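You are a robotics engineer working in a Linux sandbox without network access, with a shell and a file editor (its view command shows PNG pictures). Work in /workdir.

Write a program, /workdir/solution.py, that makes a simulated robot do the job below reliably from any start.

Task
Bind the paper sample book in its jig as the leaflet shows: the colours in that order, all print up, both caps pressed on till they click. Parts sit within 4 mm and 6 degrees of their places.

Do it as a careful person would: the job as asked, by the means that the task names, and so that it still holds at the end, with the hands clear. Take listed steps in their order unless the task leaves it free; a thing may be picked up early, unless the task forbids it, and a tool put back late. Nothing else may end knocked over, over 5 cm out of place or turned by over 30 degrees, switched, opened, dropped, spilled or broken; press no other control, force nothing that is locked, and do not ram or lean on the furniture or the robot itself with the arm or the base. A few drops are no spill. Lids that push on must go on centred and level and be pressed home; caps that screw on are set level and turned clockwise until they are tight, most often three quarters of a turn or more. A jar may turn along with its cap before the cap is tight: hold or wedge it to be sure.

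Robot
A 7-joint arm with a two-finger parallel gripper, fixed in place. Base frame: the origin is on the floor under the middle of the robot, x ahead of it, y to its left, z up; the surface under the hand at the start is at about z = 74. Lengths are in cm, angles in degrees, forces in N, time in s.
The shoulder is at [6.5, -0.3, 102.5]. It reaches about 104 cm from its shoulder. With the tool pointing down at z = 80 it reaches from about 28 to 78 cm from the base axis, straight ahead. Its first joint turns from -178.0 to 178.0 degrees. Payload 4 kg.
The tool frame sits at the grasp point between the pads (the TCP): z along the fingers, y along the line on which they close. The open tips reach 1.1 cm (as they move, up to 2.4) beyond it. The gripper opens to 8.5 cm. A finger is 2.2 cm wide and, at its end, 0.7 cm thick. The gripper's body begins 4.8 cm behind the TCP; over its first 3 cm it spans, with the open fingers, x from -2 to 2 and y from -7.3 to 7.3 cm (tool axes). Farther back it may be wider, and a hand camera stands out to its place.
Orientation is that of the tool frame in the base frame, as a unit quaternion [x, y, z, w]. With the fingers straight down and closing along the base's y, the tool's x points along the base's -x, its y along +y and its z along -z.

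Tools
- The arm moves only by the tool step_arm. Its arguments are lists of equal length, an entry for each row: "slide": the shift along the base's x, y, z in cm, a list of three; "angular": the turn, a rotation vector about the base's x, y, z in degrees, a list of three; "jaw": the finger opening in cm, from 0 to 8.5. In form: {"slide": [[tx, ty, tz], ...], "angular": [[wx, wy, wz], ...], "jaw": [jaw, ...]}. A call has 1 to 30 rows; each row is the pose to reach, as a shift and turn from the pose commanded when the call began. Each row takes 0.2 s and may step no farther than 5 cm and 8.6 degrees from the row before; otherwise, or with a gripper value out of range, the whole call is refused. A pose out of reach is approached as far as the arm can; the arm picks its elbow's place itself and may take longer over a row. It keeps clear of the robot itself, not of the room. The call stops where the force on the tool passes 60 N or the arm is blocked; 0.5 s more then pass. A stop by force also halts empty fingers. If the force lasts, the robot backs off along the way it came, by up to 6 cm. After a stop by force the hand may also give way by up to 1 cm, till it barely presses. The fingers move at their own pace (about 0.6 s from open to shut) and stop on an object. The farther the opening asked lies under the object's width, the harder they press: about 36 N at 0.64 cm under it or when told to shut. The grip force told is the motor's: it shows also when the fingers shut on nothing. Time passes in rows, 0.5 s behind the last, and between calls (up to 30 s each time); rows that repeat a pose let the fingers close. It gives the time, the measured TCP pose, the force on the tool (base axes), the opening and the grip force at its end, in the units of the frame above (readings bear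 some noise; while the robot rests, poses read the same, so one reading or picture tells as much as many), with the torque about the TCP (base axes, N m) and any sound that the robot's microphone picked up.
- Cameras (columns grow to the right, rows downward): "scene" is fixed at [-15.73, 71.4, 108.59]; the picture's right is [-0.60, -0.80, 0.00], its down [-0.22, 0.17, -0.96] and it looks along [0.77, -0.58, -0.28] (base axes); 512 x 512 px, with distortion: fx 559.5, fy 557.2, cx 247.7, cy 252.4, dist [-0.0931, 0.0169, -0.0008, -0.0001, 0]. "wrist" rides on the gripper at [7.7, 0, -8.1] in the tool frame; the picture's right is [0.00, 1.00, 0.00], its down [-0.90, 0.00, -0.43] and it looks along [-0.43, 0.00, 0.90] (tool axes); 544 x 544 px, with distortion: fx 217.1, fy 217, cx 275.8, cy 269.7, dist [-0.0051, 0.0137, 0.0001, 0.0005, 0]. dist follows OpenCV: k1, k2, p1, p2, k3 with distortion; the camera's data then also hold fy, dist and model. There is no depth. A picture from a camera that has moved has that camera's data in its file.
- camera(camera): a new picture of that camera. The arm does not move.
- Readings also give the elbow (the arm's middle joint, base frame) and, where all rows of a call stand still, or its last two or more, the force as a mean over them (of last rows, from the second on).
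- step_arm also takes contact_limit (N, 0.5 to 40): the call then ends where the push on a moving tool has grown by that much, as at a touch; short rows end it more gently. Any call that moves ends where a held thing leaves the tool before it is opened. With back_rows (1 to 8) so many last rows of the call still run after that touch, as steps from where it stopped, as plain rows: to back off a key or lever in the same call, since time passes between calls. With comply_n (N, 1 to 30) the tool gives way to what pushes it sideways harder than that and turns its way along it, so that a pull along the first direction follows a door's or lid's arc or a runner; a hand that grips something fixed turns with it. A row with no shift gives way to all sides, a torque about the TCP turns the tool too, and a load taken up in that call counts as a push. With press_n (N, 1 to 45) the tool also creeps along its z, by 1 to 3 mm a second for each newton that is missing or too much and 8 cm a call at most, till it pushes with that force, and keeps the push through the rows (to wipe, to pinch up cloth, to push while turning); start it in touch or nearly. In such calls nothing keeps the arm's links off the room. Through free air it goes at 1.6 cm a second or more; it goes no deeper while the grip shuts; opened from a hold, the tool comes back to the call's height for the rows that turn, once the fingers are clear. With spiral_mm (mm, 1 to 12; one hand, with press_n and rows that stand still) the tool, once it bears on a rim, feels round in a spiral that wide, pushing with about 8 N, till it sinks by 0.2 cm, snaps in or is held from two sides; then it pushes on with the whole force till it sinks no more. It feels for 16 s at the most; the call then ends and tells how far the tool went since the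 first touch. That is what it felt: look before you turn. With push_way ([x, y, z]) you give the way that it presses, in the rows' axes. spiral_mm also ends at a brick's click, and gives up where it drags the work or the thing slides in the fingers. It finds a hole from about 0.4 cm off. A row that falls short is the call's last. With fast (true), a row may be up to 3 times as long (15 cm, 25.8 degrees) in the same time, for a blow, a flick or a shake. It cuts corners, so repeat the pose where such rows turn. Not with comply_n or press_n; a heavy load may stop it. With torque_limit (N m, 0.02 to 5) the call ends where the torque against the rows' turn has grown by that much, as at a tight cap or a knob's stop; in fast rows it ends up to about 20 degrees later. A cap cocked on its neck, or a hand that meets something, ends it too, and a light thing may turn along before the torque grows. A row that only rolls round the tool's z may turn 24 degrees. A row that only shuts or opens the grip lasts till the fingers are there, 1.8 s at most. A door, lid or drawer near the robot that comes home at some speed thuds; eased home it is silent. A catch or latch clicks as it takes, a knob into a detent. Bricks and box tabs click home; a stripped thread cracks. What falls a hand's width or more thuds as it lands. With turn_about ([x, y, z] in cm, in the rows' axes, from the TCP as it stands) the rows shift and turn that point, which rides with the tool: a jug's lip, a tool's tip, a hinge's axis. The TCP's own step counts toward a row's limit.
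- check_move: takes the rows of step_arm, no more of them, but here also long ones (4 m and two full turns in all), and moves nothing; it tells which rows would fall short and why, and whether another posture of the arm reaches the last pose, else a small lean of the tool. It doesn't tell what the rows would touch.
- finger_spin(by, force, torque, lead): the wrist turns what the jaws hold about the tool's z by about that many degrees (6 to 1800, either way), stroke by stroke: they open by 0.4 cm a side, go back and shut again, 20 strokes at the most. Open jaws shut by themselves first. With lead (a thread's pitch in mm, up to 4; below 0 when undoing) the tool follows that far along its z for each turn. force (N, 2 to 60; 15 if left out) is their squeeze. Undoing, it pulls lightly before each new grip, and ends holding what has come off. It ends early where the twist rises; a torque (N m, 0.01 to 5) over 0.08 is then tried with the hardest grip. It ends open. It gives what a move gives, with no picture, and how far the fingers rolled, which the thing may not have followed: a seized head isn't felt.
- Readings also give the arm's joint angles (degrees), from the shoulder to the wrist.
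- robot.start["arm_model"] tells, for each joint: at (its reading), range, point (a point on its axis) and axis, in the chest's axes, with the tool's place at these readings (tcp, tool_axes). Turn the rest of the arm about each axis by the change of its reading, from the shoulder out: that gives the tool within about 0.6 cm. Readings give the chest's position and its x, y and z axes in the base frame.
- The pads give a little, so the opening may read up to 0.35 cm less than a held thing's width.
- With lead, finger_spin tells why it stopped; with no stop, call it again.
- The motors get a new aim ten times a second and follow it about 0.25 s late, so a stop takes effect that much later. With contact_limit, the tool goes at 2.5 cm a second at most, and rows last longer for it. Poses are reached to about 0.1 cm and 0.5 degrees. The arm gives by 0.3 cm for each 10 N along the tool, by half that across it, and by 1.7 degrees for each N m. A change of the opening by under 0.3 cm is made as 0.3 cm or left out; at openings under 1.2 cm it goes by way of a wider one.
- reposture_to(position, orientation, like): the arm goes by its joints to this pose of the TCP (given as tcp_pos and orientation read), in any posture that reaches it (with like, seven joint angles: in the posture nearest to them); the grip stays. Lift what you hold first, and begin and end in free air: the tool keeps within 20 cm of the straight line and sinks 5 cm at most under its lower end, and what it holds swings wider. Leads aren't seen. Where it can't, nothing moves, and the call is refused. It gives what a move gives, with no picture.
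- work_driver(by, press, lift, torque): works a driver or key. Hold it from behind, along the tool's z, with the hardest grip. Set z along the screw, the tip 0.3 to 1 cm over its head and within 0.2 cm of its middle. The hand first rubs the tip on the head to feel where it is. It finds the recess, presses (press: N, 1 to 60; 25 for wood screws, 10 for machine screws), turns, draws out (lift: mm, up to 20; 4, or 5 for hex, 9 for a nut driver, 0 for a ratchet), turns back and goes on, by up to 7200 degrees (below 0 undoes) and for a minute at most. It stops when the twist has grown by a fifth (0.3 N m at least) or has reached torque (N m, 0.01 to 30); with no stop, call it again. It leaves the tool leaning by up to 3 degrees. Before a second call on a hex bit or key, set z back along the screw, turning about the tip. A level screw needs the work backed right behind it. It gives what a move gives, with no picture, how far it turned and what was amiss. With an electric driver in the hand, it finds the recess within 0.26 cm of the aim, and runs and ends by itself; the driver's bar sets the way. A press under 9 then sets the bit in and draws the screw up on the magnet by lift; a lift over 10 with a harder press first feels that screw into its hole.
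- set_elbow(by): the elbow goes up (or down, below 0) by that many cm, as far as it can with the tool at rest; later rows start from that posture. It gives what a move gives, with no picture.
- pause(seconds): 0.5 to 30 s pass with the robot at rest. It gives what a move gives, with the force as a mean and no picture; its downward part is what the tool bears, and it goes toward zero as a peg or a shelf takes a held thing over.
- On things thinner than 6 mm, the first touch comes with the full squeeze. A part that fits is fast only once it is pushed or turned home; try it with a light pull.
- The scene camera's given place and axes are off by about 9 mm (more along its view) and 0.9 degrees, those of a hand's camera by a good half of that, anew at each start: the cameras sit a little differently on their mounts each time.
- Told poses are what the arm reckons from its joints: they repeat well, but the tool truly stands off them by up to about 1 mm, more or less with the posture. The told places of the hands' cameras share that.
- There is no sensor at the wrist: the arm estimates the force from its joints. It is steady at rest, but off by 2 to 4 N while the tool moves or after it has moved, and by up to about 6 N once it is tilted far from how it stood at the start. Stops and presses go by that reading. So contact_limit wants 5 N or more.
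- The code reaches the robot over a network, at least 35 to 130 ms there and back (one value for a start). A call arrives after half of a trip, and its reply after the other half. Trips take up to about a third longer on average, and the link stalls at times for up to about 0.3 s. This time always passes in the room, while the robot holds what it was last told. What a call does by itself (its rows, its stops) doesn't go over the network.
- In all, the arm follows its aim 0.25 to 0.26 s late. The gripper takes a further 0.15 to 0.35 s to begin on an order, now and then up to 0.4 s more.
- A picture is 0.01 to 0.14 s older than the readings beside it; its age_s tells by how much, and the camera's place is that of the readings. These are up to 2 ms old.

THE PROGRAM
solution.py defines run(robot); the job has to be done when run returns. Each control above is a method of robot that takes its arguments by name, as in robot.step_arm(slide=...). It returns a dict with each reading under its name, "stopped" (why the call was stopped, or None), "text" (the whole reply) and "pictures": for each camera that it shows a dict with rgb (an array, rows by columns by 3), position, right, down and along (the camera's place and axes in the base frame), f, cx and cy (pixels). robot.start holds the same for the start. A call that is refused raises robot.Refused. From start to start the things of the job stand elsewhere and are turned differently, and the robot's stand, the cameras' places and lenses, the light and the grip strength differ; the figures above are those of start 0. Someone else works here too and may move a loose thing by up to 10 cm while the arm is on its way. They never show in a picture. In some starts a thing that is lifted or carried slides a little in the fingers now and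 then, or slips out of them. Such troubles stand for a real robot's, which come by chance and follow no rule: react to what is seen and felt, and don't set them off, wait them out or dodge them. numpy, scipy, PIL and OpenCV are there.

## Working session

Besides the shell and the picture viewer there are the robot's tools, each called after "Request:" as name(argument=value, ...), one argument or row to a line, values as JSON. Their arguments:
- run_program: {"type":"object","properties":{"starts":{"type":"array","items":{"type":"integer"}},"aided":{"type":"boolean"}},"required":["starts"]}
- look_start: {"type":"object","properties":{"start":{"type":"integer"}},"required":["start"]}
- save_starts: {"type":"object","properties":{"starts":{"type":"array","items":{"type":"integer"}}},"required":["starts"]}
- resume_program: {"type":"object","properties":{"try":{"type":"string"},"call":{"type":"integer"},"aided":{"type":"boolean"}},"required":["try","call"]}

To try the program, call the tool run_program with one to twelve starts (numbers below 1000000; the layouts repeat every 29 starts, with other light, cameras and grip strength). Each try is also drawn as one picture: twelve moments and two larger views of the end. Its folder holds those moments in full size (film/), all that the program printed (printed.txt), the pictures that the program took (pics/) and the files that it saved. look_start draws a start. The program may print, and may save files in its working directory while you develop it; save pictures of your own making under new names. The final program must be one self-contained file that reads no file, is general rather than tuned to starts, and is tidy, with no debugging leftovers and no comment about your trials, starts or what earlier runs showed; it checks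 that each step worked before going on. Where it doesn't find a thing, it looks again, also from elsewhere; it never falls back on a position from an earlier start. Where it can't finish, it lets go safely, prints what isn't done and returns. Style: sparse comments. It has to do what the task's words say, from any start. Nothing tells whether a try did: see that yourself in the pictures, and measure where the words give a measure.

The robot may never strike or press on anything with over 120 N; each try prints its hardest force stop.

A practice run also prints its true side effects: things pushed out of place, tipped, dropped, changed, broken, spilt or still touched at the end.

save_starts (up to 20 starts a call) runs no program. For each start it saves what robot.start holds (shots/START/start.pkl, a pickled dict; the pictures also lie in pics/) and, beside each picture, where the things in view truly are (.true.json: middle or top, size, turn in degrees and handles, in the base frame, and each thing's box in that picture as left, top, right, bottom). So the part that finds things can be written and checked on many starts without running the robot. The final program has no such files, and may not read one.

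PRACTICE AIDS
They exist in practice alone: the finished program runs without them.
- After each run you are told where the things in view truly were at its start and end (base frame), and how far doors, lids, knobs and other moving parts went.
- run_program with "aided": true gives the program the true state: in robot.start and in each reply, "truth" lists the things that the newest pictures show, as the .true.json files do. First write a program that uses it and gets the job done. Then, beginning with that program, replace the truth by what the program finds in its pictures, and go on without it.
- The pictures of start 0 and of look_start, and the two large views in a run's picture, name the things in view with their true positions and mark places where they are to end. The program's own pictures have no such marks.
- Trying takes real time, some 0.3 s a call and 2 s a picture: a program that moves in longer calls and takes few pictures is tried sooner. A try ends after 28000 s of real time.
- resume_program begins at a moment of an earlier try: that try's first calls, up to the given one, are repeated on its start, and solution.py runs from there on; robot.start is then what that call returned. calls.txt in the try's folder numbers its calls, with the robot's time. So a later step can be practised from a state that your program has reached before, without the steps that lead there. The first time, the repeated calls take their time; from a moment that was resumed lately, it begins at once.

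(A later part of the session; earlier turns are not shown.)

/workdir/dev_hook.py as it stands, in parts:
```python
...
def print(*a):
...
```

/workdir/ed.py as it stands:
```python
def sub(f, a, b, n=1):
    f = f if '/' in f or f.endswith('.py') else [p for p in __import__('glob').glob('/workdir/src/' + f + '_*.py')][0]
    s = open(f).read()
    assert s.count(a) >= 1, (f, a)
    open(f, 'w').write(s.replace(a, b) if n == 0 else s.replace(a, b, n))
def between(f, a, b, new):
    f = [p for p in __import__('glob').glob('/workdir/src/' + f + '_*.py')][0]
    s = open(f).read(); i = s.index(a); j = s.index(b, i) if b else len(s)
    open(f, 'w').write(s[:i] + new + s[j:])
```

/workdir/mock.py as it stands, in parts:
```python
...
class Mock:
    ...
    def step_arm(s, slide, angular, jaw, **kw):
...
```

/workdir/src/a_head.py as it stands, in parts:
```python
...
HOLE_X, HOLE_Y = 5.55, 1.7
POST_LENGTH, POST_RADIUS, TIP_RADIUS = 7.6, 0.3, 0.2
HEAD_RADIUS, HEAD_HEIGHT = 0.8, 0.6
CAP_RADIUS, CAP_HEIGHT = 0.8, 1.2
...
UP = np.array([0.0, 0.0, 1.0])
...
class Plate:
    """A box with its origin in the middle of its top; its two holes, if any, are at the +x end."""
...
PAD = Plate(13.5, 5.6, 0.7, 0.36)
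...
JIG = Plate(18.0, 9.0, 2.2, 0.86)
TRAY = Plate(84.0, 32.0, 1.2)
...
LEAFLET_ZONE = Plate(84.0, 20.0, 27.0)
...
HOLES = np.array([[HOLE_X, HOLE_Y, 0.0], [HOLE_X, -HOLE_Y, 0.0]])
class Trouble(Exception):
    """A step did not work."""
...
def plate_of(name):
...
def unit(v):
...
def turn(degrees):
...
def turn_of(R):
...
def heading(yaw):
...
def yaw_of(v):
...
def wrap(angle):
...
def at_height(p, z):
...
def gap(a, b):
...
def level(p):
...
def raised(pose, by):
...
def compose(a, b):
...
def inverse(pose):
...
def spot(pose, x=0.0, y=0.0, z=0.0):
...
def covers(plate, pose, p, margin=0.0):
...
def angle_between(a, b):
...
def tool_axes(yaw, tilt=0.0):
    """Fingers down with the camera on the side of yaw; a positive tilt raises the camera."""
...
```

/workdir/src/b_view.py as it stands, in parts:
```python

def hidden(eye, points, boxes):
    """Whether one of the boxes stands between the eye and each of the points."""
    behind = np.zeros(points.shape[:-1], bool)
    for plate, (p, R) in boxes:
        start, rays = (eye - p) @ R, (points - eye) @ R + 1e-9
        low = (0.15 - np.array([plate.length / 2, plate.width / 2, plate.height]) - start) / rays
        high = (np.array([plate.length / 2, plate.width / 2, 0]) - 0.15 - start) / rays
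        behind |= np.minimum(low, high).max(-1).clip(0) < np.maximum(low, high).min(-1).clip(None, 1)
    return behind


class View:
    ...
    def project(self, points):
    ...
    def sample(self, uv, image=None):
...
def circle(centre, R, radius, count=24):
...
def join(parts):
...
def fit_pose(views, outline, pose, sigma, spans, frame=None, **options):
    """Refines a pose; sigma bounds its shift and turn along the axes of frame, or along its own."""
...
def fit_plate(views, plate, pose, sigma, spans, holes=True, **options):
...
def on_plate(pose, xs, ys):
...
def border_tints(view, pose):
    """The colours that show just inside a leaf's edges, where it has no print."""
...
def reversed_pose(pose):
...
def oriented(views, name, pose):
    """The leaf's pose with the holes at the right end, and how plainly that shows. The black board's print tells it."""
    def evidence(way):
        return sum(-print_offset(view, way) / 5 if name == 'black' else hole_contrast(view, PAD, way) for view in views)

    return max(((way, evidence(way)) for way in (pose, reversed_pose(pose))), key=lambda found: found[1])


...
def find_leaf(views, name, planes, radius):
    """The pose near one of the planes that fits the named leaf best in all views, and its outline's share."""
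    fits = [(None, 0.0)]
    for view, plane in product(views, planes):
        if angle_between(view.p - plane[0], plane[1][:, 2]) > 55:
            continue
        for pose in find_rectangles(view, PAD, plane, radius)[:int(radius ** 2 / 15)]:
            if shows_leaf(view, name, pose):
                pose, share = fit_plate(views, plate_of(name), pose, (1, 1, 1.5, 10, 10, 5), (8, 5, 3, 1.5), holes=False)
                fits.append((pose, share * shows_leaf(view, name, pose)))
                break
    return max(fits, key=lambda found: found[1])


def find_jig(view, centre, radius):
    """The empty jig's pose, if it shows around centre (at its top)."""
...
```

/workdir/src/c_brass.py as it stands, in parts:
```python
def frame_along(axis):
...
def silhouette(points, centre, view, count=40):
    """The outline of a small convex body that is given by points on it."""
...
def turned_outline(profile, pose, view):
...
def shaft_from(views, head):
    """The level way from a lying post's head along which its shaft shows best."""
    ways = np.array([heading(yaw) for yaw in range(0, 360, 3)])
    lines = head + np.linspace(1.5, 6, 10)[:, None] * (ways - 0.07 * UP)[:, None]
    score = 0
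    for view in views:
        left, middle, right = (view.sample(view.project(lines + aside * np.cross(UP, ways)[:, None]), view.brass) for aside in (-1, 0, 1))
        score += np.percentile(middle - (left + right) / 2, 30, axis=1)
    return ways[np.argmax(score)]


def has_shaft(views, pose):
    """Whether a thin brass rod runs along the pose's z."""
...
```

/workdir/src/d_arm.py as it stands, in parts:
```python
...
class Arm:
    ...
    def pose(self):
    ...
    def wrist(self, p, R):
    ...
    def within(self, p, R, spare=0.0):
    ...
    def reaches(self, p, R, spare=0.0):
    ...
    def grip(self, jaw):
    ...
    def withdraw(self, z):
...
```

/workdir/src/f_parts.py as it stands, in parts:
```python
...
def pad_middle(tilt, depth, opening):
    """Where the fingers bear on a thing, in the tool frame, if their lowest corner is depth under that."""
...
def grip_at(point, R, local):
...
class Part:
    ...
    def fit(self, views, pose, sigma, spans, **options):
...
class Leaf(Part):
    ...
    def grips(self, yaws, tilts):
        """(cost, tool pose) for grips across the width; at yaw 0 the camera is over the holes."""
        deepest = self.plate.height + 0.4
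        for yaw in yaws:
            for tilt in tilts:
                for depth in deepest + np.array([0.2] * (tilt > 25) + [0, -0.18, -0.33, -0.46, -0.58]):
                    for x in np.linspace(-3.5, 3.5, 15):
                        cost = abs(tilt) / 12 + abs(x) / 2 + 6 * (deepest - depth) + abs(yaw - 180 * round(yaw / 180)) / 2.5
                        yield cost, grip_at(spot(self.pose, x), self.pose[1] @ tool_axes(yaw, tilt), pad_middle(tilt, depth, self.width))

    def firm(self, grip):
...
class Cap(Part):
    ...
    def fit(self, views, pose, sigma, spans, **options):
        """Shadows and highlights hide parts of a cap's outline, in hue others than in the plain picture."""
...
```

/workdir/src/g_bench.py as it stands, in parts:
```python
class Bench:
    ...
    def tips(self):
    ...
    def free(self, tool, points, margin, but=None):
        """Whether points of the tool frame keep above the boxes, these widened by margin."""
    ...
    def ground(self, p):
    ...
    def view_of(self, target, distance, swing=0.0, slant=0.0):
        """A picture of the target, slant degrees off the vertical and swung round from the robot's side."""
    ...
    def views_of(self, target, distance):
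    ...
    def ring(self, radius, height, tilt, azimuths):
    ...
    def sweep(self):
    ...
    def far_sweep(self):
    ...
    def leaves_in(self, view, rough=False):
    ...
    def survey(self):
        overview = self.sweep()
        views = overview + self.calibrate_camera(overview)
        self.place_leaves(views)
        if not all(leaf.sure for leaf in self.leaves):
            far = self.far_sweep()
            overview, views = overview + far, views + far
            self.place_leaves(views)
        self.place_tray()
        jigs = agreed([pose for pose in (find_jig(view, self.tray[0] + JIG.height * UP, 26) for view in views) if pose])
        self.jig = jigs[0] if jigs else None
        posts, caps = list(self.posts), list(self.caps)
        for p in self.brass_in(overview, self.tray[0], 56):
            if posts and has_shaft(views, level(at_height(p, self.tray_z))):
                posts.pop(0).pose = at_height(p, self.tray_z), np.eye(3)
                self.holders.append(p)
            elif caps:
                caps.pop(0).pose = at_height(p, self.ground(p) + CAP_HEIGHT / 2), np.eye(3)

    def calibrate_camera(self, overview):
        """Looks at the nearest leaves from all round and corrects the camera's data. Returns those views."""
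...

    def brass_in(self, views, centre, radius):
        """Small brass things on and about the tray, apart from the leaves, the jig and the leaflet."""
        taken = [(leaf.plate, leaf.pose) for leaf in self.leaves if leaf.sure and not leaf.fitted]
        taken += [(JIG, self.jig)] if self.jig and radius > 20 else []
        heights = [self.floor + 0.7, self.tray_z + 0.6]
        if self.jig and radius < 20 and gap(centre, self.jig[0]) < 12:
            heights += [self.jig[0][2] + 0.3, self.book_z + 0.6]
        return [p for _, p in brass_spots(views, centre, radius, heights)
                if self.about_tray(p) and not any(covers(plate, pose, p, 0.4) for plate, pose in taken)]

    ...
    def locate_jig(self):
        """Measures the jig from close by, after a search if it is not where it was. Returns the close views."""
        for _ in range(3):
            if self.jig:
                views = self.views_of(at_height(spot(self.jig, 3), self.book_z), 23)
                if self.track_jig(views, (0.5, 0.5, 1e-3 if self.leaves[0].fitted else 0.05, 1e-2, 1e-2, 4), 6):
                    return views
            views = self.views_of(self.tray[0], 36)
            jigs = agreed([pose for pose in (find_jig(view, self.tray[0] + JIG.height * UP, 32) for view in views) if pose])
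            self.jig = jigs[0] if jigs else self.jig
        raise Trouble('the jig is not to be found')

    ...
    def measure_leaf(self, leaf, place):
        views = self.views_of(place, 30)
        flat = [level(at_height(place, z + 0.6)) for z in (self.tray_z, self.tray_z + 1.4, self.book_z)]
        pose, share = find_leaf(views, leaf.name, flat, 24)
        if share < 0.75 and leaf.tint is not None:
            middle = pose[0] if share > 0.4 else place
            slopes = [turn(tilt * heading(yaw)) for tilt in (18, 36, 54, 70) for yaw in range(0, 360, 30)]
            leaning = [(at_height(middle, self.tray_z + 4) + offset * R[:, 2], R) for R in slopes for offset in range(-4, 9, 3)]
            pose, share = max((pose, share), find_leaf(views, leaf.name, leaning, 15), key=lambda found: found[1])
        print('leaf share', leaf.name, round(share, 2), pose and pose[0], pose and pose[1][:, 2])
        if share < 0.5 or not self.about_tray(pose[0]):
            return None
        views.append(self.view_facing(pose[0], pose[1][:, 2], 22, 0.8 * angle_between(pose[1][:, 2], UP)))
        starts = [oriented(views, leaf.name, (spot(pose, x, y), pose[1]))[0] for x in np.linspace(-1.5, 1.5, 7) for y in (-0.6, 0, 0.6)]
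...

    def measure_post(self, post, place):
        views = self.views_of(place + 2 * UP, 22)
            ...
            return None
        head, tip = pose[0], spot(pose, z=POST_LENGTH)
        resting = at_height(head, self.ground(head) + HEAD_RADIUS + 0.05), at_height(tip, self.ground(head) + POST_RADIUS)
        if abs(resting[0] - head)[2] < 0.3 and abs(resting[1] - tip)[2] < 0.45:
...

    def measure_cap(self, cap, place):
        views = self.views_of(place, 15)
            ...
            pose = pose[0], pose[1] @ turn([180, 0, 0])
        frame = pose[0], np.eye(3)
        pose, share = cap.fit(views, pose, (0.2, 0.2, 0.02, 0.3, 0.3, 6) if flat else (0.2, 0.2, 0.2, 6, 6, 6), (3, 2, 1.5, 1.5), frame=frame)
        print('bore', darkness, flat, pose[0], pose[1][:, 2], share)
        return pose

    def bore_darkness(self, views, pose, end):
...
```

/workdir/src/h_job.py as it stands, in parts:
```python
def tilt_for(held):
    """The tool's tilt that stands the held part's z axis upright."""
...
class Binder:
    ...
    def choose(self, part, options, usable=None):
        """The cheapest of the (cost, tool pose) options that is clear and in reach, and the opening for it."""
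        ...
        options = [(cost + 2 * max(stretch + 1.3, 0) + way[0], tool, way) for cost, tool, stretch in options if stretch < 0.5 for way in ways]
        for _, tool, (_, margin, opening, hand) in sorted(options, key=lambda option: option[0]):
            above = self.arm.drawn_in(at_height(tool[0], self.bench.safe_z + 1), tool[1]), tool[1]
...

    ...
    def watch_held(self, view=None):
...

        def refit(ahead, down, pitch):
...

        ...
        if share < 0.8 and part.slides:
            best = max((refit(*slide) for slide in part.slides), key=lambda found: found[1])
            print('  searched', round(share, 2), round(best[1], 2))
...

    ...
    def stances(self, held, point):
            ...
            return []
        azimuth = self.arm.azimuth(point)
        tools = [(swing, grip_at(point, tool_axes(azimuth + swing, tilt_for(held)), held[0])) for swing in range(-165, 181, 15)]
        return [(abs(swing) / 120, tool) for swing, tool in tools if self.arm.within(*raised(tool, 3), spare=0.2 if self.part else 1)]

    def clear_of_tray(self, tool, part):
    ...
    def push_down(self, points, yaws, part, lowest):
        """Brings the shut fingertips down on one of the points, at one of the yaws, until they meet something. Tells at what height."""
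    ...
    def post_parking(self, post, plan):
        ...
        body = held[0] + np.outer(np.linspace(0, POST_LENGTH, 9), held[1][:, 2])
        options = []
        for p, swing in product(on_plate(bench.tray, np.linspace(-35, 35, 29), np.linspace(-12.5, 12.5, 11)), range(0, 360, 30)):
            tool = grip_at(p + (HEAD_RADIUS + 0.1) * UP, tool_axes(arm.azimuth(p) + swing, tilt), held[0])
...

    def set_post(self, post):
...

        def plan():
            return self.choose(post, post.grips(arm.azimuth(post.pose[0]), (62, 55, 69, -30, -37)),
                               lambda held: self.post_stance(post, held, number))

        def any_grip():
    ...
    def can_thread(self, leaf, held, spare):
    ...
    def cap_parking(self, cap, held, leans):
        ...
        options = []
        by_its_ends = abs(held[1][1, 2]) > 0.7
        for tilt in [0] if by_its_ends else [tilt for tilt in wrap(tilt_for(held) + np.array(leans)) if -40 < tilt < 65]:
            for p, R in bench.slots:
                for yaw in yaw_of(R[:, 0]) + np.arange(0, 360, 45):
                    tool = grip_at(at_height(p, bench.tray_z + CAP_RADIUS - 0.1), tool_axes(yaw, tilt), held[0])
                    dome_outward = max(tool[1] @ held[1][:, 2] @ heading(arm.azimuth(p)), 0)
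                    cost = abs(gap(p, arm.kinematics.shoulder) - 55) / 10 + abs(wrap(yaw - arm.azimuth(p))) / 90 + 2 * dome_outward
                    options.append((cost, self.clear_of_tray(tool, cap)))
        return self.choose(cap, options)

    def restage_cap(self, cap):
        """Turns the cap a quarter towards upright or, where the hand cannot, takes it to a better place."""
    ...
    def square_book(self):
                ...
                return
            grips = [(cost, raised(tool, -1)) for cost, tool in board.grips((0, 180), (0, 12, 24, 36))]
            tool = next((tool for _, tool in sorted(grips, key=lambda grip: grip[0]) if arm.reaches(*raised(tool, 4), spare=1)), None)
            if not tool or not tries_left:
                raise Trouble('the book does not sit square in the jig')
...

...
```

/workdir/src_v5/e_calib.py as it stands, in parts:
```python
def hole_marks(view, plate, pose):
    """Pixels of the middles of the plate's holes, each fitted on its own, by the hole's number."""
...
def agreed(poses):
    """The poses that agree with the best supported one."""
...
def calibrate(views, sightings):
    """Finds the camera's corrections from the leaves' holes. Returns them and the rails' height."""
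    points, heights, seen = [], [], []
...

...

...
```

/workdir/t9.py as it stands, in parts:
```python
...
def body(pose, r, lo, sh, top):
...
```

```bash
cd /workdir && cp -r src src_v6 && cat > /tmp/e1.py <<'EOF'
import sys; sys.path.insert(0, '/workdir')
from ed import sub, between
# arm
sub('d', """            self.reading = self.robot.step_arm(slide=[(p - self.p).tolist() for p, _ in rows],
                                               angular=[turn_of(R @ self.R.T).tolist() for _, R in rows],
                                               jaw=[float(self.jaw)] * len(rows), **options)
            text, stopped = self.reading['text'], self.reading['stopped']
            self.clicked |= any(line.startswith('heard') and ('snap' in line or 'click' in line) for line in text.splitlines())
""", """            self.order('step_arm', slide=[(p - self.p).tolist() for p, _ in rows], jaw=[float(self.jaw)] * len(rows),
                       angular=[turn_of(R @ self.R.T).tolist() for _, R in rows], **options)
            text, stopped = self.reading['text'], self.reading['stopped']
            heard = ' '.join(line for line in text.splitlines() if line.startswith('heard'))
            self.clicked |= 'snap' in heard or 'click' in heard
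""")
sub('d', """    def follow(self, poses""", """    def order(self, control, **arguments):
        try:
            self.reading = getattr(self.robot, control)(**arguments)
        except self.robot.Refused as refusal:
            raise Trouble(f'the robot refused a move ({refusal})') from refusal

    def follow(self, poses""")
sub('d', """        try:
            self.reading = self.robot.reposture_to(position=p.tolist(), like=[azimuth, 20, 0, 80, 0, 80, 0],
                                                   orientation=Rotation.from_matrix(tool_axes(azimuth)).as_quat().tolist())
        except self.robot.Refused as refusal:
            raise Trouble(f'the arm cannot unwind ({refusal})') from refusal
""", """        self.order('reposture_to', position=p.tolist(), like=[azimuth, 20, 0, 80, 0, 80, 0],
                   orientation=Rotation.from_matrix(tool_axes(azimuth)).as_quat().tolist())
""")
# bench
sub('g', """        overview = self.sweep()
        views = overview + self.calibrate_camera(overview)
""", """        overview = self.sweep()
        try:
            views = overview + self.calibrate_camera(overview)
        except Trouble:
            overview += self.ring(44, 30, 22, range(70, -21, -15)) + self.far_sweep()
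            views = overview + self.calibrate_camera(overview)
""")
sub('g', """        self.slots = [(leaf.pose[0] - leaf.plate.height * UP, leaf.pose[1]) for leaf in self.leaves if leaf.pose]
""", """        self.slots = [raised(leaf.pose, -leaf.plate.height) for leaf in self.leaves if leaf.pose]
        if not self.slots:
            raise Trouble('the tray is not to be found')
""")
# job
sub('h', "(62, 55, 69, -30, -37)", "(55, 62, 69, -30, -37)") if False else None
sub('h', """            arm.grip(part.openings[1])
        arm.withdraw(self.bench.safe_z + 1)
""", """            arm.grip(part.openings[1])
        elif arm.opening > arm.jaw + 0.3:
            arm.grip(min(arm.opening + 1, 8.5))
        arm.withdraw(self.bench.safe_z + 1)
""")
EOF
python3 /tmp/e1.py && awk 'length>120{print FILENAME": "FNR": "$0}' src/*.py | grep -v "print(" | cut -c1-220
```

```text
src/b_view.py: 14:     """A hand camera picture. lens holds the corrections: shift, turn, focal length, centre. blinds are boxes that hide things."""
src/b_view.py: 185:         score = 10 * (np.roll(sides, b, 0) * np.roll(sides, -b, 0) * np.roll(ends, a, 1) * np.roll(ends, -a, 1)).clip(0) ** 0.25
src/b_view.py: 237:     uv = view.project(np.vstack([on_plate(pose, np.linspace(-6, 4, 9), (-2.3, 2.3)), on_plate(pose, (-6.2, 6.2), (-0.6, 0, 0.6))]))
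src/b_view.py: 315:                 pose, share = fit_plate(views, plate_of(name), pose, (1, 1, 1.5, 10, 10, 5), (8, 5, 3, 1.5), holes=False)
src/c_brass.py: 43:     return silhouette(np.vstack([circle(spot(pose, z=z), pose[1], radius, 32)[0] for radius, z in profile]), pose[0], view)
src/c_brass.py: 53:     points, tangent, outward, _ = turned_outline(((POST_RADIUS, -0.5), (POST_RADIUS, 0.05), (TIP_RADIUS, 0.2)), pose, view)
src/c_brass.py: 68:     inner, outer = (np.median(view.sample(view.project(circle(p, view.R, radius)[0]), view.brass)) for radius in (0.45, 1.5))
src/c_brass.py: 73:     inner, outer = (view.sample(view.project(circle(centre, R, radius, 16)[0]))[:, :2].sum(1) for radius in (0.17, 0.57))
src/c_brass.py: 144:         left, middle, right = (view.sample(view.project(lines + aside * np.cross(UP, ways)[:, None]), view.brass) for aside in (-1, 0, 1))
src/d_arm.py: 171:             ends.append([np.hypot(*wrist[:2]), yaw_of(wrist), at[2], wrap(yaw - yaw_of(wrist)), turn([0, 0, -yaw]) @ axes])
src/e_calib.py: 25:         marks = [(index, hole_marks(view, plate_of(name), found[name])) for index, (view, found) in enumerate(zip(views, sightings))
src/f_parts.py: 5:     finger = ((0, 0), (0.35, 0), (0.7, 0), (0, 0.8), (0.85, 0.8), (0, 1.6), (1.0, 1.6), (1.3, 2.6), (1.8, 3.6), (2.6, 4.6))
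src/f_parts.py: 37:     sway and play bound a fit on the bench and in the fingers; slides are the (ahead, down, pitch) tried after a shift there.
src/f_parts.py: 50:         return fit_pose(views, self.outline, pose, sigma, spans, channel=self.channel(pose), bloom=self.bloom, **options)
src/f_parts.py: 90:                         cost = abs(tilt) / 12 + abs(x) / 2 + 6 * (deepest - depth) + abs(yaw - 180 * round(yaw / 180)) / 2.5
src/f_parts.py: 91:                         yield cost, grip_at(spot(self.pose, x), self.pose[1] @ tool_axes(yaw, tilt), pad_middle(tilt, depth, self.width))
src/f_parts.py: 128:         return [(Plate(0.7, 0.7, 0, round=self.standing), (spot(self.pose, z=z) + 0.3 * UP, np.eye(3))) for z in np.linspace(0, POST_LENGTH - 0.3, 8)]
src/f_parts.py: 135:                 yield abs(swing) / 60 + tilt / 12, grip_at(point, tool_axes(azimuth + swing, tilt), pad_middle(tilt, 1.4, self.width))
src/f_parts.py: 182:                 yield cost, grip_at(self.pose[0] + x * heading(yaw), tool_axes(yaw, tilt), pad_middle(tilt, depth, self.width))
src/g_bench.py: 47:         book = Plate(PAD.length, PAD.width, self.book_z - self.jig[0][2]), (at_height(self.jig[0], self.book_z), self.jig[1])
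src/g_bench.py: 88:         return covers(TRAY, self.tray, p, 12) and not covers(LEAFLET_ZONE, self.leaflet, p) and -0.5 < p[2] - self.floor < 14
src/g_bench.py: 94:         for more, aside, farther in product((0, 10, -10, 20, -20, 30, -30, 45, -45, 60), (0, 20, -20, 40, -40, 70, -70, 110, -110), (0, 3, 7, 14)):
src/g_bench.py: 97:             cost = abs(more) / 15 + abs(aside) / 30 + abs(swing + aside) / 200 + farther / 4 + 6 * hidden(camera, around, blinds).mean()
src/g_bench.py: 164:         views = [self.view_of(centre, *aim) for aim in ((22, -145, -10), (24, -90, 25), (34, -60, -5), (22, -70, -30), (22, 0, -30),
src/g_bench.py: 165:                                                         (22, 0, 25), (22, 70, -10), (24, 90, 25), (22, 145, -10), (34, 145, -5))]
src/g_bench.py: 167:             self.arm.lens, rails = calibrate(overview + views, [self.leaves_in(view, rough) for view in overview + views])
src/g_bench.py: 176:                 showing = [view for view, found in zip(views, sightings) if any(found.get(leaf.name) is pose for pose in poses)]
src/g_bench.py: 185:         R = min((R for _, R in self.slots), key=lambda R: sum(angle_between(R[:, 0], other[:, 0]) for _, other in self.slots))
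src/g_bench.py: 201:         fits = [fit_plate(views, JIG, self.jig, sigma, spans, holes=not self.leaves[0].fitted) for spans in ((2, 1.5), (span, span / 2, 1.5))]
src/g_bench.py: 216:             jigs = agreed([pose for pose in (find_jig(view, self.tray[0] + JIG.height * UP, 32) for view in views) if pose])
src/g_bench.py: 227:             if share > 0.5 and has_shaft(views, pose) and max(gap(foot, spot(pose, z=z)) for z in (0, POST_LENGTH)) < 0.35:
src/g_bench.py: 268:             leaning = [(at_height(middle, self.tray_z + 4) + offset * R[:, 2], R) for R in slopes for offset in range(-4, 9, 3)]
src/g_bench.py: 274:         starts = [oriented(views, leaf.name, (spot(pose, x, y), pose[1]))[0] for x in np.linspace(-1.5, 1.5, 7) for y in (-0.6, 0, 0.6)]
src/g_bench.py: 275:         pose = max((leaf.fit(views, start, (0.5, 0.5, 0.5, 4, 4, 3), (3, 2, 1.5)) for start in starts), key=lambda found: found[1])[0]
src/g_bench.py: 302:         resting = at_height(head, self.ground(head) + HEAD_RADIUS + 0.05), at_height(tip, self.ground(head) + POST_RADIUS)
src/g_bench.py: 305:             pose = post.fit(views, (resting[0], frame_along(unit(resting[1] - resting[0]))), (0.3, 0.3, 0.01, 0.1, 0.1, 3), (3, 2, 1.5), frame=frame)[0]
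src/g_bench.py: 318:             fits = [cap.fit(views, (centre, frame_along(axis)), (0.4, 0.4, 0.4, 6, 6, 1e-2), (5, 3, 2, 1.5, 1.5)) for axis in axes]
src/g_bench.py: 331:         darkness = [self.bore_darkness(views, pose, end) if lying or end * pose[1][2, 2] > 0 else 0.15 for end in (1, -1)]
src/g_bench.py: 335:         pose, share = cap.fit(views, pose, (0.2, 0.2, 0.02, 0.3, 0.3, 6) if flat else (0.2, 0.2, 0.2, 6, 6, 6), (3, 2, 1.5, 1.5), frame=frame)
src/h_job.py: 28:         options = [(cost + 2 * max(stretch + 1.3, 0) + way[0], tool, way) for cost, tool, stretch in options if stretch < 0.5 for way in ways]
src/h_job.py: 31:             if (self.bench.free(tool, hand, margin, but=part) and all(self.arm.reaches(*pose) for pose in (tool, raised(tool, 1.5), above))
src/h_job.py: 110:         """Sets the upright part down on the point, where its origin is then rest higher, to learn how deep it sits in the fingers."""
src/h_job.py: 131:         tools = [(swing, grip_at(point, tool_axes(azimuth + swing, tilt_for(held)), held[0])) for swing in range(-165, 181, 15)]
src/h_job.py: 132:         return [(abs(swing) / 120, tool) for swing, tool in tools if self.arm.within(*raised(tool, 3), spare=0.2 if self.part else 1)]
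src/h_job.py: 157:         """Brings the shut fingertips down on one of the points, at one of the yaws, until they meet something. Tells at what height."""
src/h_job.py: 160:                     grip_at(point, tool_axes(yaw, tilt), pad_middle(tilt, 0, 0))) for point in points for yaw in yaws for tilt in (0, 10, 20)]
src/h_job.py: 175:         around = [at_height(spot(part.pose, *(low + (high - low) * shares)), ground + 0.5) for shares in product(np.linspace(0, 1, 4), repeat=3)]
src/h_job.py: 179:             return 0.05 * way @ outward + np.mean([3 * (bench.ground(p) != ground) + (not bench.free(level(p), np.zeros((1, 3)), 0, but=part))
src/h_job.py: 212:         for p, swing in product(on_plate(bench.tray, np.linspace(-35, 35, 29), np.linspace(-12.5, 12.5, 11)), range(0, 360, 30)):
src/h_job.py: 214:             cost = angle_between(tool[1] @ held[1][:, 2], -heading(arm.azimuth(p))) / 40 + abs(gap(p, arm.kinematics.shoulder) - 64) / 8
src/h_job.py: 215:             if cost < 4 and arm.within(*tool) and covers(TRAY, bench.tray, spot(tool, *body[-1]), -2.5) and bench.free(raised(tool, -0.2), body, 2, but=post):
src/h_job.py: 243:         beside = min((spot(bench.jig, HOLE_X + x, HOLES[number, 1] + y) for x, y in ((-2, 0), (2, 0))), key=lambda p: p @ heading(yaw))
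src/h_job.py: 293:                     or self.choose(leaf, leaf.grips((0,), (0, 12, 24, 36)), lambda held: self.can_thread(leaf, held, 0.3)))
src/h_job.py: 319:         """A tool pose that lays the held leaf on a free pair of rails; to flip it, one that stands it past upright at their end."""
src/h_job.py: 330:                 options += [(cost + gap(slot[0], bench.jig[0]) / 20 + 20 * drop, compose(raised(pose, drop), inverse(held)))
src/h_job.py: 335:         """Takes the leaf in any way that reaches it and lays it down near the robot, turned over if asked and possible."""
src/h_job.py: 337:             grips = leaf.grips([way + skew for way in (180, 0) for skew in (0, 6, -6, 12, -12)], (15, 30, 40, 48, 55, 62))
src/h_job.py: 408:                 fits.append(leaf.fit(views, (spot(flat, HOLE_X, 0, lift) - HOLE_X * R[:, 0], R), (0.1, 0.1, 0.3, 1, 3, 2), (3, 1.5)))
src/h_job.py: 412:         shown = [min(uppermost, key=lambda other: tint_distance(tint, other.tint)) for view in views for tint in border_tints(view, pose)]
src/h_job.py: 426:             reached = self.push_down([at_height(spot(leaf.pose, HOLE_X - 1.8), bench.tip_z)], (yaw, yaw + 180), leaf, top - 0.5)
src/h_job.py: 448:         for tilt in [0] if by_its_ends else [tilt for tilt in wrap(tilt_for(held) + np.array(leans)) if -40 < tilt < 65]:
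src/h_job.py: 453:                     cost = abs(gap(p, arm.kinematics.shoulder) - 55) / 10 + abs(wrap(yaw - arm.azimuth(p))) / 90 + 2 * dome_outward
src/h_job.py: 508:         aside = max((tip + 0.6 * heading(yaw + side) for side in (-90, 90)), key=lambda p: gap(p, bench.tips[1 - number]))
src/h_job.py: 554:             tool = next((tool for _, tool in sorted(grips, key=lambda grip: grip[0]) if arm.reaches(*raised(tool, 4), spare=1)), None)
```

```bash
cd /workdir && cat > /tmp/e2.py <<'EOF'
import sys, re, glob; sys.path.insert(0, '/workdir')
from ed import sub, between
sub('a', "def hidden(eye", '''def best_of(fits):
    """The best of (pose, score) pairs."""
    return max(fits, key=lambda found: found[1])


def cheapest_first(options):
    return sorted(options, key=lambda option: option[0])


def hidden(eye''')
for f in glob.glob('/workdir/src/[b-h]_*.py'):
    s = open(f).read()
    s = s.replace("max(fits, key=lambda found: found[1])", "best_of(fits)")
    s = s.replace("sorted(options, key=lambda option: option[0])", "cheapest_first(options)")
    open(f, 'w').write(s)
sub('b', '''    """A hand camera picture. lens holds the corrections: shift, turn, focal length, centre. blinds are boxes that hide things."""''',
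 '''    """A hand camera picture.

    lens holds the corrections to the camera's data: shift, turn, focal length, centre. blinds are boxes that hide things.
    """'''.replace("the corrections to the camera's data", "the camera's corrections"))
sub('b', """        score = 10 * (np.roll(sides, b, 0) * np.roll(sides, -b, 0) * np.roll(ends, a, 1) * np.roll(ends, -a, 1)).clip(0) ** 0.25
""", """        score = np.roll(sides, b, 0) * np.roll(sides, -b, 0) * np.roll(ends, a, 1) * np.roll(ends, -a, 1)
        score = 10 * score.clip(0) ** 0.25
""")
sub('b', """    uv = view.project(np.vstack([on_plate(pose, np.linspace(-6, 4, 9), (-2.3, 2.3)), on_plate(pose, (-6.2, 6.2), (-0.6, 0, 0.6))]))
""", """    uv = view.project(np.vstack([on_plate(pose, np.linspace(-6, 4, 9), (-2.3, 2.3)),
                                 on_plate(pose, (-6.2, 6.2), (-0.6, 0, 0.6))]))
""")
sub('b', "max(((way, evidence(way)) for way in (pose, reversed_pose(pose))), key=lambda found: found[1])", "best_of((way, evidence(way)) for way in (pose, reversed_pose(pose)))")
sub('b', """                pose, share = fit_plate(views, plate_of(name), pose, (1, 1, 1.5, 10, 10, 5), (8, 5, 3, 1.5), holes=False)
""", """                pose, share = fit_plate(views, plate_of(name), pose, (1, 1, 1.5, 10, 10, 5), (8, 5, 3, 1.5),
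                                        holes=False)
""")
sub('c', """    return silhouette(np.vstack([circle(spot(pose, z=z), pose[1], radius, 32)[0] for radius, z in profile]), pose[0], view)
""", """    points = np.vstack([circle(spot(pose, z=z), pose[1], radius, 32)[0] for radius, z in profile])
    return silhouette(points, pose[0], view)
""")
sub('c', """    points, tangent, outward, _ = turned_outline(((POST_RADIUS, -0.5), (POST_RADIUS, 0.05), (TIP_RADIUS, 0.2)), pose, view)
""", """    profile = (POST_RADIUS, -0.5), (POST_RADIUS, 0.05), (TIP_RADIUS, 0.2)
    points, tangent, outward, _ = turned_outline(profile, pose, view)
""")
sub('c', """view.brass)) for radius in (0.45, 1.5))""", """view.brass))
                    for radius in (0.45, 1.5))""")
sub('c', """[:, :2].sum(1) for radius in (0.17, 0.57))""", """[:, :2].sum(1)
                    for radius in (0.17, 0.57))""")
sub('c', """    score = 0
    for view in views:
        left, middle, right = (view.sample(view.project(lines + aside * np.cross(UP, ways)[:, None]), view.brass) for aside in (-1, 0, 1))
""", """    across, score = np.cross(UP, ways)[:, None], 0
    for view in views:
        left, middle, right = (view.sample(view.project(lines + aside * across), view.brass) for aside in (-1, 0, 1))
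""")
sub('d', """            ends.append([np.hypot(*wrist[:2]), yaw_of(wrist), at[2], wrap(yaw - yaw_of(wrist)), turn([0, 0, -yaw]) @ axes])
""", """            azimuth = yaw_of(wrist)
            ends.append([np.hypot(*wrist[:2]), azimuth, at[2], wrap(yaw - azimuth), turn([0, 0, -yaw]) @ axes])
""")
sub('e', """        marks = [(index, hole_marks(view, plate_of(name), found[name])) for index, (view, found) in enumerate(zip(views, sightings))
""", """        marks = [(index, hole_marks(view, plate_of(name), found[name]))
                 for index, (view, found) in enumerate(zip(views, sightings))
""")
sub('f', """(1.0, 1.6), (1.3, 2.6), (1.8, 3.6), (2.6, 4.6))""", """(1.0, 1.6),
              (1.3, 2.6), (1.8, 3.6), (2.6, 4.6))""")
sub('f', """    sway and play bound a fit on the bench and in the fingers; slides are the (ahead, down, pitch) tried after a shift there.
""", """    sway and play bound a fit on the bench and in the fingers; slides are the (ahead, down, pitch) tried after a slip.
""")
sub('f', """        return fit_pose(views, self.outline, pose, sigma, spans, channel=self.channel(pose), bloom=self.bloom, **options)
""", """        return fit_pose(views, self.outline, pose, sigma, spans,
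                        channel=self.channel(pose), bloom=self.bloom, **options)
""")
sub('f', """        for yaw in yaws:
            for tilt in tilts:
                for depth in deepest + np.array([0.2] * (tilt > 25) + [0, -0.18, -0.33, -0.46, -0.58]):
                    for x in np.linspace(-3.5, 3.5, 15):
                        cost = abs(tilt) / 12 + abs(x) / 2 + 6 * (deepest - depth) + abs(yaw - 180 * round(yaw / 180)) / 2.5
                        yield cost, grip_at(spot(self.pose, x), self.pose[1] @ tool_axes(yaw, tilt), pad_middle(tilt, depth, self.width))
""", """        for yaw, tilt in product(yaws, tilts):
            R, skew = self.pose[1] @ tool_axes(yaw, tilt), abs(yaw - 180 * round(yaw / 180))
            for depth in deepest + np.array([0.2] * (tilt > 25) + [0, -0.18, -0.33, -0.46, -0.58]):
                for x in np.linspace(-3.5, 3.5, 15):
                    cost = abs(tilt) / 12 + abs(x) / 2 + 6 * (deepest - depth) + skew / 2.5
                    yield cost, grip_at(spot(self.pose, x), R, pad_middle(tilt, depth, self.width))
""")
sub('f', """np.eye(3))) for z in np.linspace(0, POST_LENGTH - 0.3, 8)]""", """np.eye(3)))
                for z in np.linspace(0, POST_LENGTH - 0.3, 8)]""")
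sub('f', """                yield abs(swing) / 60 + tilt / 12, grip_at(point, tool_axes(azimuth + swing, tilt), pad_middle(tilt, 1.4, self.width))
""", """                R = tool_axes(azimuth + swing, tilt)
                yield abs(swing) / 60 + tilt / 12, grip_at(point, R, pad_middle(tilt, 1.4, self.width))
""")
sub('f', """                yield cost, grip_at(self.pose[0] + x * heading(yaw), tool_axes(yaw, tilt), pad_middle(tilt, depth, self.width))
""", """                point = self.pose[0] + x * heading(yaw)
                yield cost, grip_at(point, tool_axes(yaw, tilt), pad_middle(tilt, depth, self.width))
""")
sub('g', """        book = Plate(PAD.length, PAD.width, self.book_z - self.jig[0][2]), (at_height(self.jig[0], self.book_z), self.jig[1])
""", """        height = self.book_z - self.jig[0][2]
        book = Plate(PAD.length, PAD.width, height), raised(self.jig, height)
""")
sub('g', """        return covers(TRAY, self.tray, p, 12) and not covers(LEAFLET_ZONE, self.leaflet, p) and -0.5 < p[2] - self.floor < 14
""", """        return (covers(TRAY, self.tray, p, 12) and not covers(LEAFLET_ZONE, self.leaflet, p)
                and -0.5 < p[2] - self.floor < 14)
""")
sub('g', """product((0, 10, -10, 20, -20, 30, -30, 45, -45, 60), (0, 20,""", """product((0, 10, -10, 20, -20, 30, -30, 45, -45, 60),
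                                            (0, 20,""")
sub('g', """            cost = abs(more) / 15 + abs(aside) / 30 + abs(swing + aside) / 200 + farther / 4 + 6 * hidden(camera, around, blinds).mean()
""", """            cost = abs(more) / 15 + abs(aside) / 30 + abs(swing + aside) / 200 + farther / 4
            cost += 6 * hidden(camera, around, blinds).mean()
""")
sub('g', """        views = [self.view_of(centre, *aim) for aim in ((22, -145, -10), (24, -90, 25), (34, -60, -5), (22, -70, -30), (22, 0, -30),
                                                        (22, 0, 25), (22, 70, -10), (24, 90, 25), (22, 145, -10), (34, 145, -5))]
        for rough in (True, True, False):
            self.arm.lens, rails = calibrate(overview + views, [self.leaves_in(view, rough) for view in overview + views])
""", """        aims = ((22, -145, -10), (24, -90, 25), (34, -60, -5), (22, -70, -30), (22, 0, -30),
                (22, 0, 25), (22, 70, -10), (24, 90, 25), (22, 145, -10), (34, 145, -5))
        views = [self.view_of(centre, *aim) for aim in aims]
        for rough in (True, True, False):
            sightings = [self.leaves_in(view, rough) for view in overview + views]
            self.arm.lens, rails = calibrate(overview + views, sightings)
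""")
sub('g', """zip(views, sightings) if any(found.get(leaf.name) is pose for pose in poses)]""", """zip(views, sightings)
                           if any(found.get(leaf.name) is pose for pose in poses)]""")
sub('g', """        R = min((R for _, R in self.slots), key=lambda R: sum(angle_between(R[:, 0], other[:, 0]) for _, other in self.slots))
""", """        axes = [R for _, R in self.slots]
        R = min(axes, key=lambda R: sum(angle_between(R[:, 0], other[:, 0]) for other in axes))
""")
sub('g', """holes=not self.leaves[0].fitted) for spans in ((2, 1.5), (span, span / 2, 1.5))]""", """holes=not self.leaves[0].fitted)
                for spans in ((2, 1.5), (span, span / 2, 1.5))]""")
sub('g', """        jigs = agreed([pose for pose in (find_jig(view, self.tray[0] + JIG.height * UP, 26) for view in views) if pose])
        self.jig = jigs[0] if jigs else None
""", """        self.jig = self.jig_in(views, 26)
""")
sub('g', """            views = self.views_of(self.tray[0], 36)
            jigs = agreed([pose for pose in (find_jig(view, self.tray[0] + JIG.height * UP, 32) for view in views) if pose])
            self.jig = jigs[0] if jigs else self.jig
""", """            self.jig = self.jig_in(self.views_of(self.tray[0], 36), 32) or self.jig
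""")
sub('g', """    def brass_in(self""", """    def jig_in(self, views, radius):
        poses = [find_jig(view, self.tray[0] + JIG.height * UP, radius) for view in views]
        return next(iter(agreed([pose for pose in poses if pose])), None)

    def brass_in(self""")
sub('g', """            if share > 0.5 and has_shaft(views, pose) and max(gap(foot, spot(pose, z=z)) for z in (0, POST_LENGTH)) < 0.35:
""", """            astray = max(gap(foot, spot(pose, z=z)) for z in (0, POST_LENGTH))
            if share > 0.5 and astray < 0.35 and has_shaft(views, pose):
""")
sub('g', """offset * R[:, 2], R) for R in slopes for offset in range(-4, 9, 3)]""", """offset * R[:, 2], R)
                       for R in slopes for offset in range(-4, 9, 3)]""")
sub('g', "max((pose, share), find_leaf(views, leaf.name, leaning, 15), key=lambda found: found[1])", "best_of([(pose, share), find_leaf(views, leaf.name, leaning, 15)])")
sub('g', """pose[1]))[0] for x in np.linspace(-1.5, 1.5, 7) for y in (-0.6, 0, 0.6)]""", """pose[1]))[0]
                  for x in np.linspace(-1.5, 1.5, 7) for y in (-0.6, 0, 0.6)]""")
sub('g', "max((leaf.fit(views, start, (0.5, 0.5, 0.5, 4, 4, 3), (3, 2, 1.5)) for start in starts), key=lambda found: found[1])[0]", "best_of(leaf.fit(views, start, (0.5, 0.5, 0.5, 4, 4, 3), (3, 2, 1.5)) for start in starts)[0]")
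between('g', "        head, tip = pose[0], spot(pose, z=POST_LENGTH)\n", "    def measure_cap", """        head, tip, ground = pose[0], spot(pose, z=POST_LENGTH), self.ground(pose[0])
        resting = at_height(head, ground + HEAD_RADIUS + 0.05), at_height(tip, ground + POST_RADIUS)
        if abs(resting[0] - head)[2] < 0.3 and abs(resting[1] - tip)[2] < 0.45:
            pose = resting[0], frame_along(unit(resting[1] - resting[0]))
            pose = post.fit(views, pose, (0.3, 0.3, 0.01, 0.1, 0.1, 3), (3, 2, 1.5), frame=level(pose[0]))[0]
        return pose

""")
sub('g', """(5, 3, 2, 1.5, 1.5)) for axis in axes]""", """(5, 3, 2, 1.5, 1.5))
                    for axis in axes]""")
sub('g', """else 0.15 for end in (1, -1)]""", """else 0.15
                    for end in (1, -1)]""")
sub('g', """        frame = pose[0], np.eye(3)
        pose, share = cap.fit(views, pose, (0.2, 0.2, 0.02, 0.3, 0.3, 6) if flat else (0.2, 0.2, 0.2, 6, 6, 6), (3, 2, 1.5, 1.5), frame=frame)
        print('bore', darkness, flat, pose[0], pose[1][:, 2], share)
        return pose
""", """        sigma = (0.2, 0.2, 0.02, 0.3, 0.3, 6) if flat else (0.2, 0.2, 0.2, 6, 6, 6)
        print('bore', darkness, flat, pose[0], pose[1][:, 2], share)
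        return cap.fit(views, pose, sigma, (3, 2, 1.5, 1.5), frame=level(pose[0]))[0]
""")
sub('h', """tool, way) for cost, tool, stretch in options if stretch < 0.5 for way in ways]""", """tool, way)
                   for cost, tool, stretch in options if stretch < 0.5 for way in ways]""")
sub('h', """but=part) and all(self.arm.reaches(*pose) for""", """but=part)
                    and all(self.arm.reaches(*pose) for""")
sub('h', "max((refit(*slide) for slide in part.slides), key=lambda found: found[1])", "best_of(refit(*slide) for slide in part.slides)")
sub('h', '''"""Sets the upright part down on the point, where its origin is then rest higher, to learn how deep it sits in the fingers."""''',
 '''"""Learns how deep the part sits in the fingers by standing it on the point; its origin is then rest higher."""''')
sub('h', """        azimuth = self.arm.azimuth(point)
        tools = [(swing, grip_at(point, tool_axes(azimuth + swing, tilt_for(held)), held[0])) for swing in range(-165, 181, 15)]
        return [(abs(swing) / 120, tool) for swing, tool in tools if self.arm.within(*raised(tool, 3), spare=0.2 if self.part else 1)]
""", """        azimuth, spare = self.arm.azimuth(point), 0.2 if self.part else 1
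        options = [(abs(swing) / 120, grip_at(point, tool_axes(azimuth + swing, tilt_for(held)), held[0]))
                   for swing in range(-165, 181, 15)]
        return [(cost, tool) for cost, tool in options if self.arm.within(*raised(tool, 3), spare)]
""")
sub('h', '''"""Brings the shut fingertips down on one of the points, at one of the yaws, until they meet something. Tells at what height."""''',
 '''"""Brings the shut fingertips down on one of the points until they meet something. Tells at what height."""''')
sub('h', """pad_middle(tilt, 0, 0))) for point in points for yaw in yaws for tilt in (0, 10, 20)]""", """pad_middle(tilt, 0, 0)))
                   for point, yaw, tilt in product(points, yaws, (0, 10, 20))]""")
sub('h', """ground + 0.5) for shares in product(np.linspace(0, 1, 4), repeat=3)]""", """ground + 0.5)
                  for shares in product(np.linspace(0, 1, 4), repeat=3)]""")
sub('h', """            return 0.05 * way @ outward + np.mean([3 * (bench.ground(p) != ground) + (not bench.free(level(p), np.zeros((1, 3)), 0, but=part))
                                                   for p in places])
""", """            steps = np.mean([bench.ground(p) != ground for p in places])
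            things = np.mean([not bench.free(level(p), np.zeros((1, 3)), 0, but=part) for p in places])
            return 0.05 * way @ outward + 3 * steps + things
""")
between('h', "        options = []\n        for p, swing in product(on_plate(bench.tray", "        for _, tool in cheapest_first(options)[:100]", """        places, options = on_plate(bench.tray, np.linspace(-35, 35, 29), np.linspace(-12.5, 12.5, 11)), []
        for p, swing in product(places, range(0, 360, 30)):
            tool = grip_at(p + (HEAD_RADIUS + 0.1) * UP, tool_axes(arm.azimuth(p) + swing, tilt), held[0])
            cost = angle_between(tool[1] @ held[1][:, 2], -heading(arm.azimuth(p))) / 40
            cost += abs(gap(p, arm.kinematics.shoulder) - 64) / 8
            if (cost < 4 and arm.within(*tool) and covers(TRAY, bench.tray, spot(tool, *body[-1]), -2.5)
                    and bench.free(raised(tool, -0.2), body, 2, but=post)):
                options.append((cost, tool))
""")
sub('h', """        beside = min((spot(bench.jig, HOLE_X + x, HOLES[number, 1] + y) for x, y in ((-2, 0), (2, 0))), key=lambda p: p @ heading(yaw))
""", """        beside = min((spot(bench.jig, HOLE_X + x, HOLES[number, 1]) for x in (-2, 2)), key=lambda p: p @ heading(yaw))
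""")
sub('h', """        def plan():
            return (self.choose(leaf, leaf.grips((0,), (0, 12, 24)), lambda held: self.can_thread(leaf, held, 1.5))
                    or self.choose(leaf, leaf.grips((0,), (0, 12, 24, 36)), lambda held: self.can_thread(leaf, held, 0.3)))
""", """        def grip_with(tilts, spare):
            return self.choose(leaf, leaf.grips((0,), tilts), lambda held: self.can_thread(leaf, held, spare))

        def plan():
            return grip_with((0, 12, 24), 1.5) or grip_with((0, 12, 24, 36), 0.3)
""")
sub('h', '''"""A tool pose that lays the held leaf on a free pair of rails; to flip it, one that stands it past upright at their end."""''',
 '''"""A tool pose that lays the held leaf on free rails or, to flip it, stands it past upright at their end."""''')
sub('h', """                options += [(cost + gap(slot[0], bench.jig[0]) / 20 + 20 * drop, compose(raised(pose, drop), inverse(held)))
""", """                cost += gap(slot[0], bench.jig[0]) / 20
                options += [(cost + 20 * drop, compose(raised(pose, drop), inverse(held)))
""")
sub('h', '''"""Takes the leaf in any way that reaches it and lays it down near the robot, turned over if asked and possible."""''',
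 '''"""Takes the leaf in any way that reaches it and lays it down near the robot, turned over if asked."""''')
sub('h', """            grips = leaf.grips([way + skew for way in (180, 0) for skew in (0, 6, -6, 12, -12)], (15, 30, 40, 48, 55, 62))
""", """            yaws = [way + skew for way in (180, 0) for skew in (0, 6, -6, 12, -12)]
            grips = leaf.grips(yaws, (15, 30, 40, 48, 55, 62))
""")
sub('h', """                fits.append(leaf.fit(views, (spot(flat, HOLE_X, 0, lift) - HOLE_X * R[:, 0], R), (0.1, 0.1, 0.3, 1, 3, 2), (3, 1.5)))
""", """                start = spot(flat, HOLE_X, 0, lift) - HOLE_X * R[:, 0], R
                fits.append(leaf.fit(views, start, (0.1, 0.1, 0.3, 1, 3, 2), (3, 1.5)))
""")
sub('h', """other.tint)) for view in views for tint in border_tints(view, pose)]""", """other.tint))
                 for view in views for tint in border_tints(view, pose)]""")
sub('h', """            reached = self.push_down([at_height(spot(leaf.pose, HOLE_X - 1.8), bench.tip_z)], (yaw, yaw + 180), leaf, top - 0.5)
""", """            by_the_holes = at_height(spot(leaf.pose, HOLE_X - 1.8), bench.tip_z)
            reached = self.push_down([by_the_holes], (yaw, yaw + 180), leaf, top - 0.5)
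""")
between('h', "        options = []\n        by_its_ends", "        return self.choose(cap, options)\n\n    def restage_cap", """        by_its_ends = abs(held[1][1, 2]) > 0.7
        tilts = [0] if by_its_ends else [tilt for tilt in wrap(tilt_for(held) + np.array(leans)) if -40 < tilt < 65]
        options = []
        for tilt, (p, R), swing in product(tilts, bench.slots, range(0, 360, 45)):
            yaw, azimuth = yaw_of(R[:, 0]) + swing, arm.azimuth(p)
            tool = grip_at(at_height(p, bench.tray_z + CAP_RADIUS - 0.1), tool_axes(yaw, tilt), held[0])
            dome_outward = max(tool[1] @ held[1][:, 2] @ heading(azimuth), 0)
            cost = abs(gap(p, arm.kinematics.shoulder) - 55) / 10 + abs(wrap(yaw - azimuth)) / 90 + 2 * dome_outward
            options.append((cost, self.clear_of_tray(tool, cap)))
""")
sub('h', """        aside = max((tip + 0.6 * heading(yaw + side) for side in (-90, 90)), key=lambda p: gap(p, bench.tips[1 - number]))
""", """        other = bench.tips[1 - number]
        aside = max((tip + 0.6 * heading(yaw + side) for side in (-90, 90)), key=lambda p: gap(p, other))
""")
sub('h', """            grips = [(cost, raised(tool, -1)) for cost, tool in board.grips((0, 180), (0, 12, 24, 36))]
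            tool = next((tool for _, tool in sorted(grips, key=lambda grip: grip[0]) if arm.reaches(*raised(tool, 4), spare=1)), None)
""", """            tools = (raised(tool, -1) for _, tool in cheapest_first(board.grips((0, 180), (0, 12, 24, 36))))
            tool = next((tool for tool in tools if arm.reaches(*raised(tool, 4), spare=1)), None)
""")
EOF
python3 /tmp/e2.py && awk 'length>120{print FILENAME": "FNR": "$0}' src/*.py | grep -v "print(" | cut -c1-220; grep -n "key=lambda found" src/*.py | cut -c1-200
```

```text
src/b_view.py:272:    return max(((way, evidence(way)) for way in (pose, reversed_pose(pose))), key=lambda found: found[1])
src/b_view.py:318:    return max(fits, key=lambda found: found[1])
src/g_bench.py:202:        pose, share = max(fits, key=lambda found: found[1])
src/g_bench.py:269:            pose, share = max((pose, share), find_leaf(views, leaf.name, leaning, 15), key=lambda found: found[1])
src/g_bench.py:275:        pose = max((leaf.fit(views, start, (0.5, 0.5, 0.5, 4, 4, 3), (3, 2, 1.5)) for start in starts), key=lambda found: found[1])[0]
src/g_bench.py:297:        pose, share = max(fits, key=lambda found: found[1])
src/g_bench.py:319:            (centre, R), share = max(fits, key=lambda found: found[1])
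src/h_job.py:95:            best = max((refit(*slide) for slide in part.slides), key=lambda found: found[1])
src/h_job.py:409:        pose, share = max(fits, key=lambda found: found[1] + 0.1 * (found is fits[0]))Traceback (most recent call last):
  File "/tmp/e2.py", line 3, in <module>
    sub('a', "def hidden(eye", '''def best_of(fits):
    ~~~^^^^^^^^^^^^^^^^^^^^^^^^^^^^^^^^^^^^^^^^^^^^^
        """The best of (pose, score) pairs."""
        ^^^^^^^^^^^^^^^^^^^^^^^^^^^^^^^^^^^^^^
    ...<6 lines>...
    
    
    def hidden(eye''')
    ^^^^^^^^^^^^^^^^^^
  File "/workdir/ed.py", line 4, in sub
    assert s.count(a) >= 1, (f, a)
           ^^^^^^^^^^^^^^^
AssertionError: ('/workdir/src/a_head.py', 'def hidden(eye')
```

```bash
cd /workdir && tail -5 src/a_head.py && python3 - <<'EOF'
s = open('/tmp/e2.py').read()
s = s.replace('''sub('a', "def hidden(eye", ''', '''sub('a', "def plate_of(name", ''').replace("def hidden(eye''')", "def plate_of(name''')")
open('/tmp/e2.py','w').write(s)
EOF
python3 /tmp/e2.py && awk 'length>120{print FILENAME": "FNR": "$0}' src/*.py | grep -v "print(" | cut -c1-220; grep -n "key=lambda found" src/*.py | cut -c1-200
```

```text
def tip_reach(opening):
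    return np.interp(opening, [0, 1.7, 2.5, 4.0, 5.65, 7.05, 8.5], [2.45, 2.46, 2.42, 2.29, 2.02, 1.67, 1.13])

src/a_head.py:64:    return max(fits, key=lambda found: found[1])
src/h_job.py:422:        pose, share = max(fits, key=lambda found: found[1] + 0.1 * (found is fits[0]))
```

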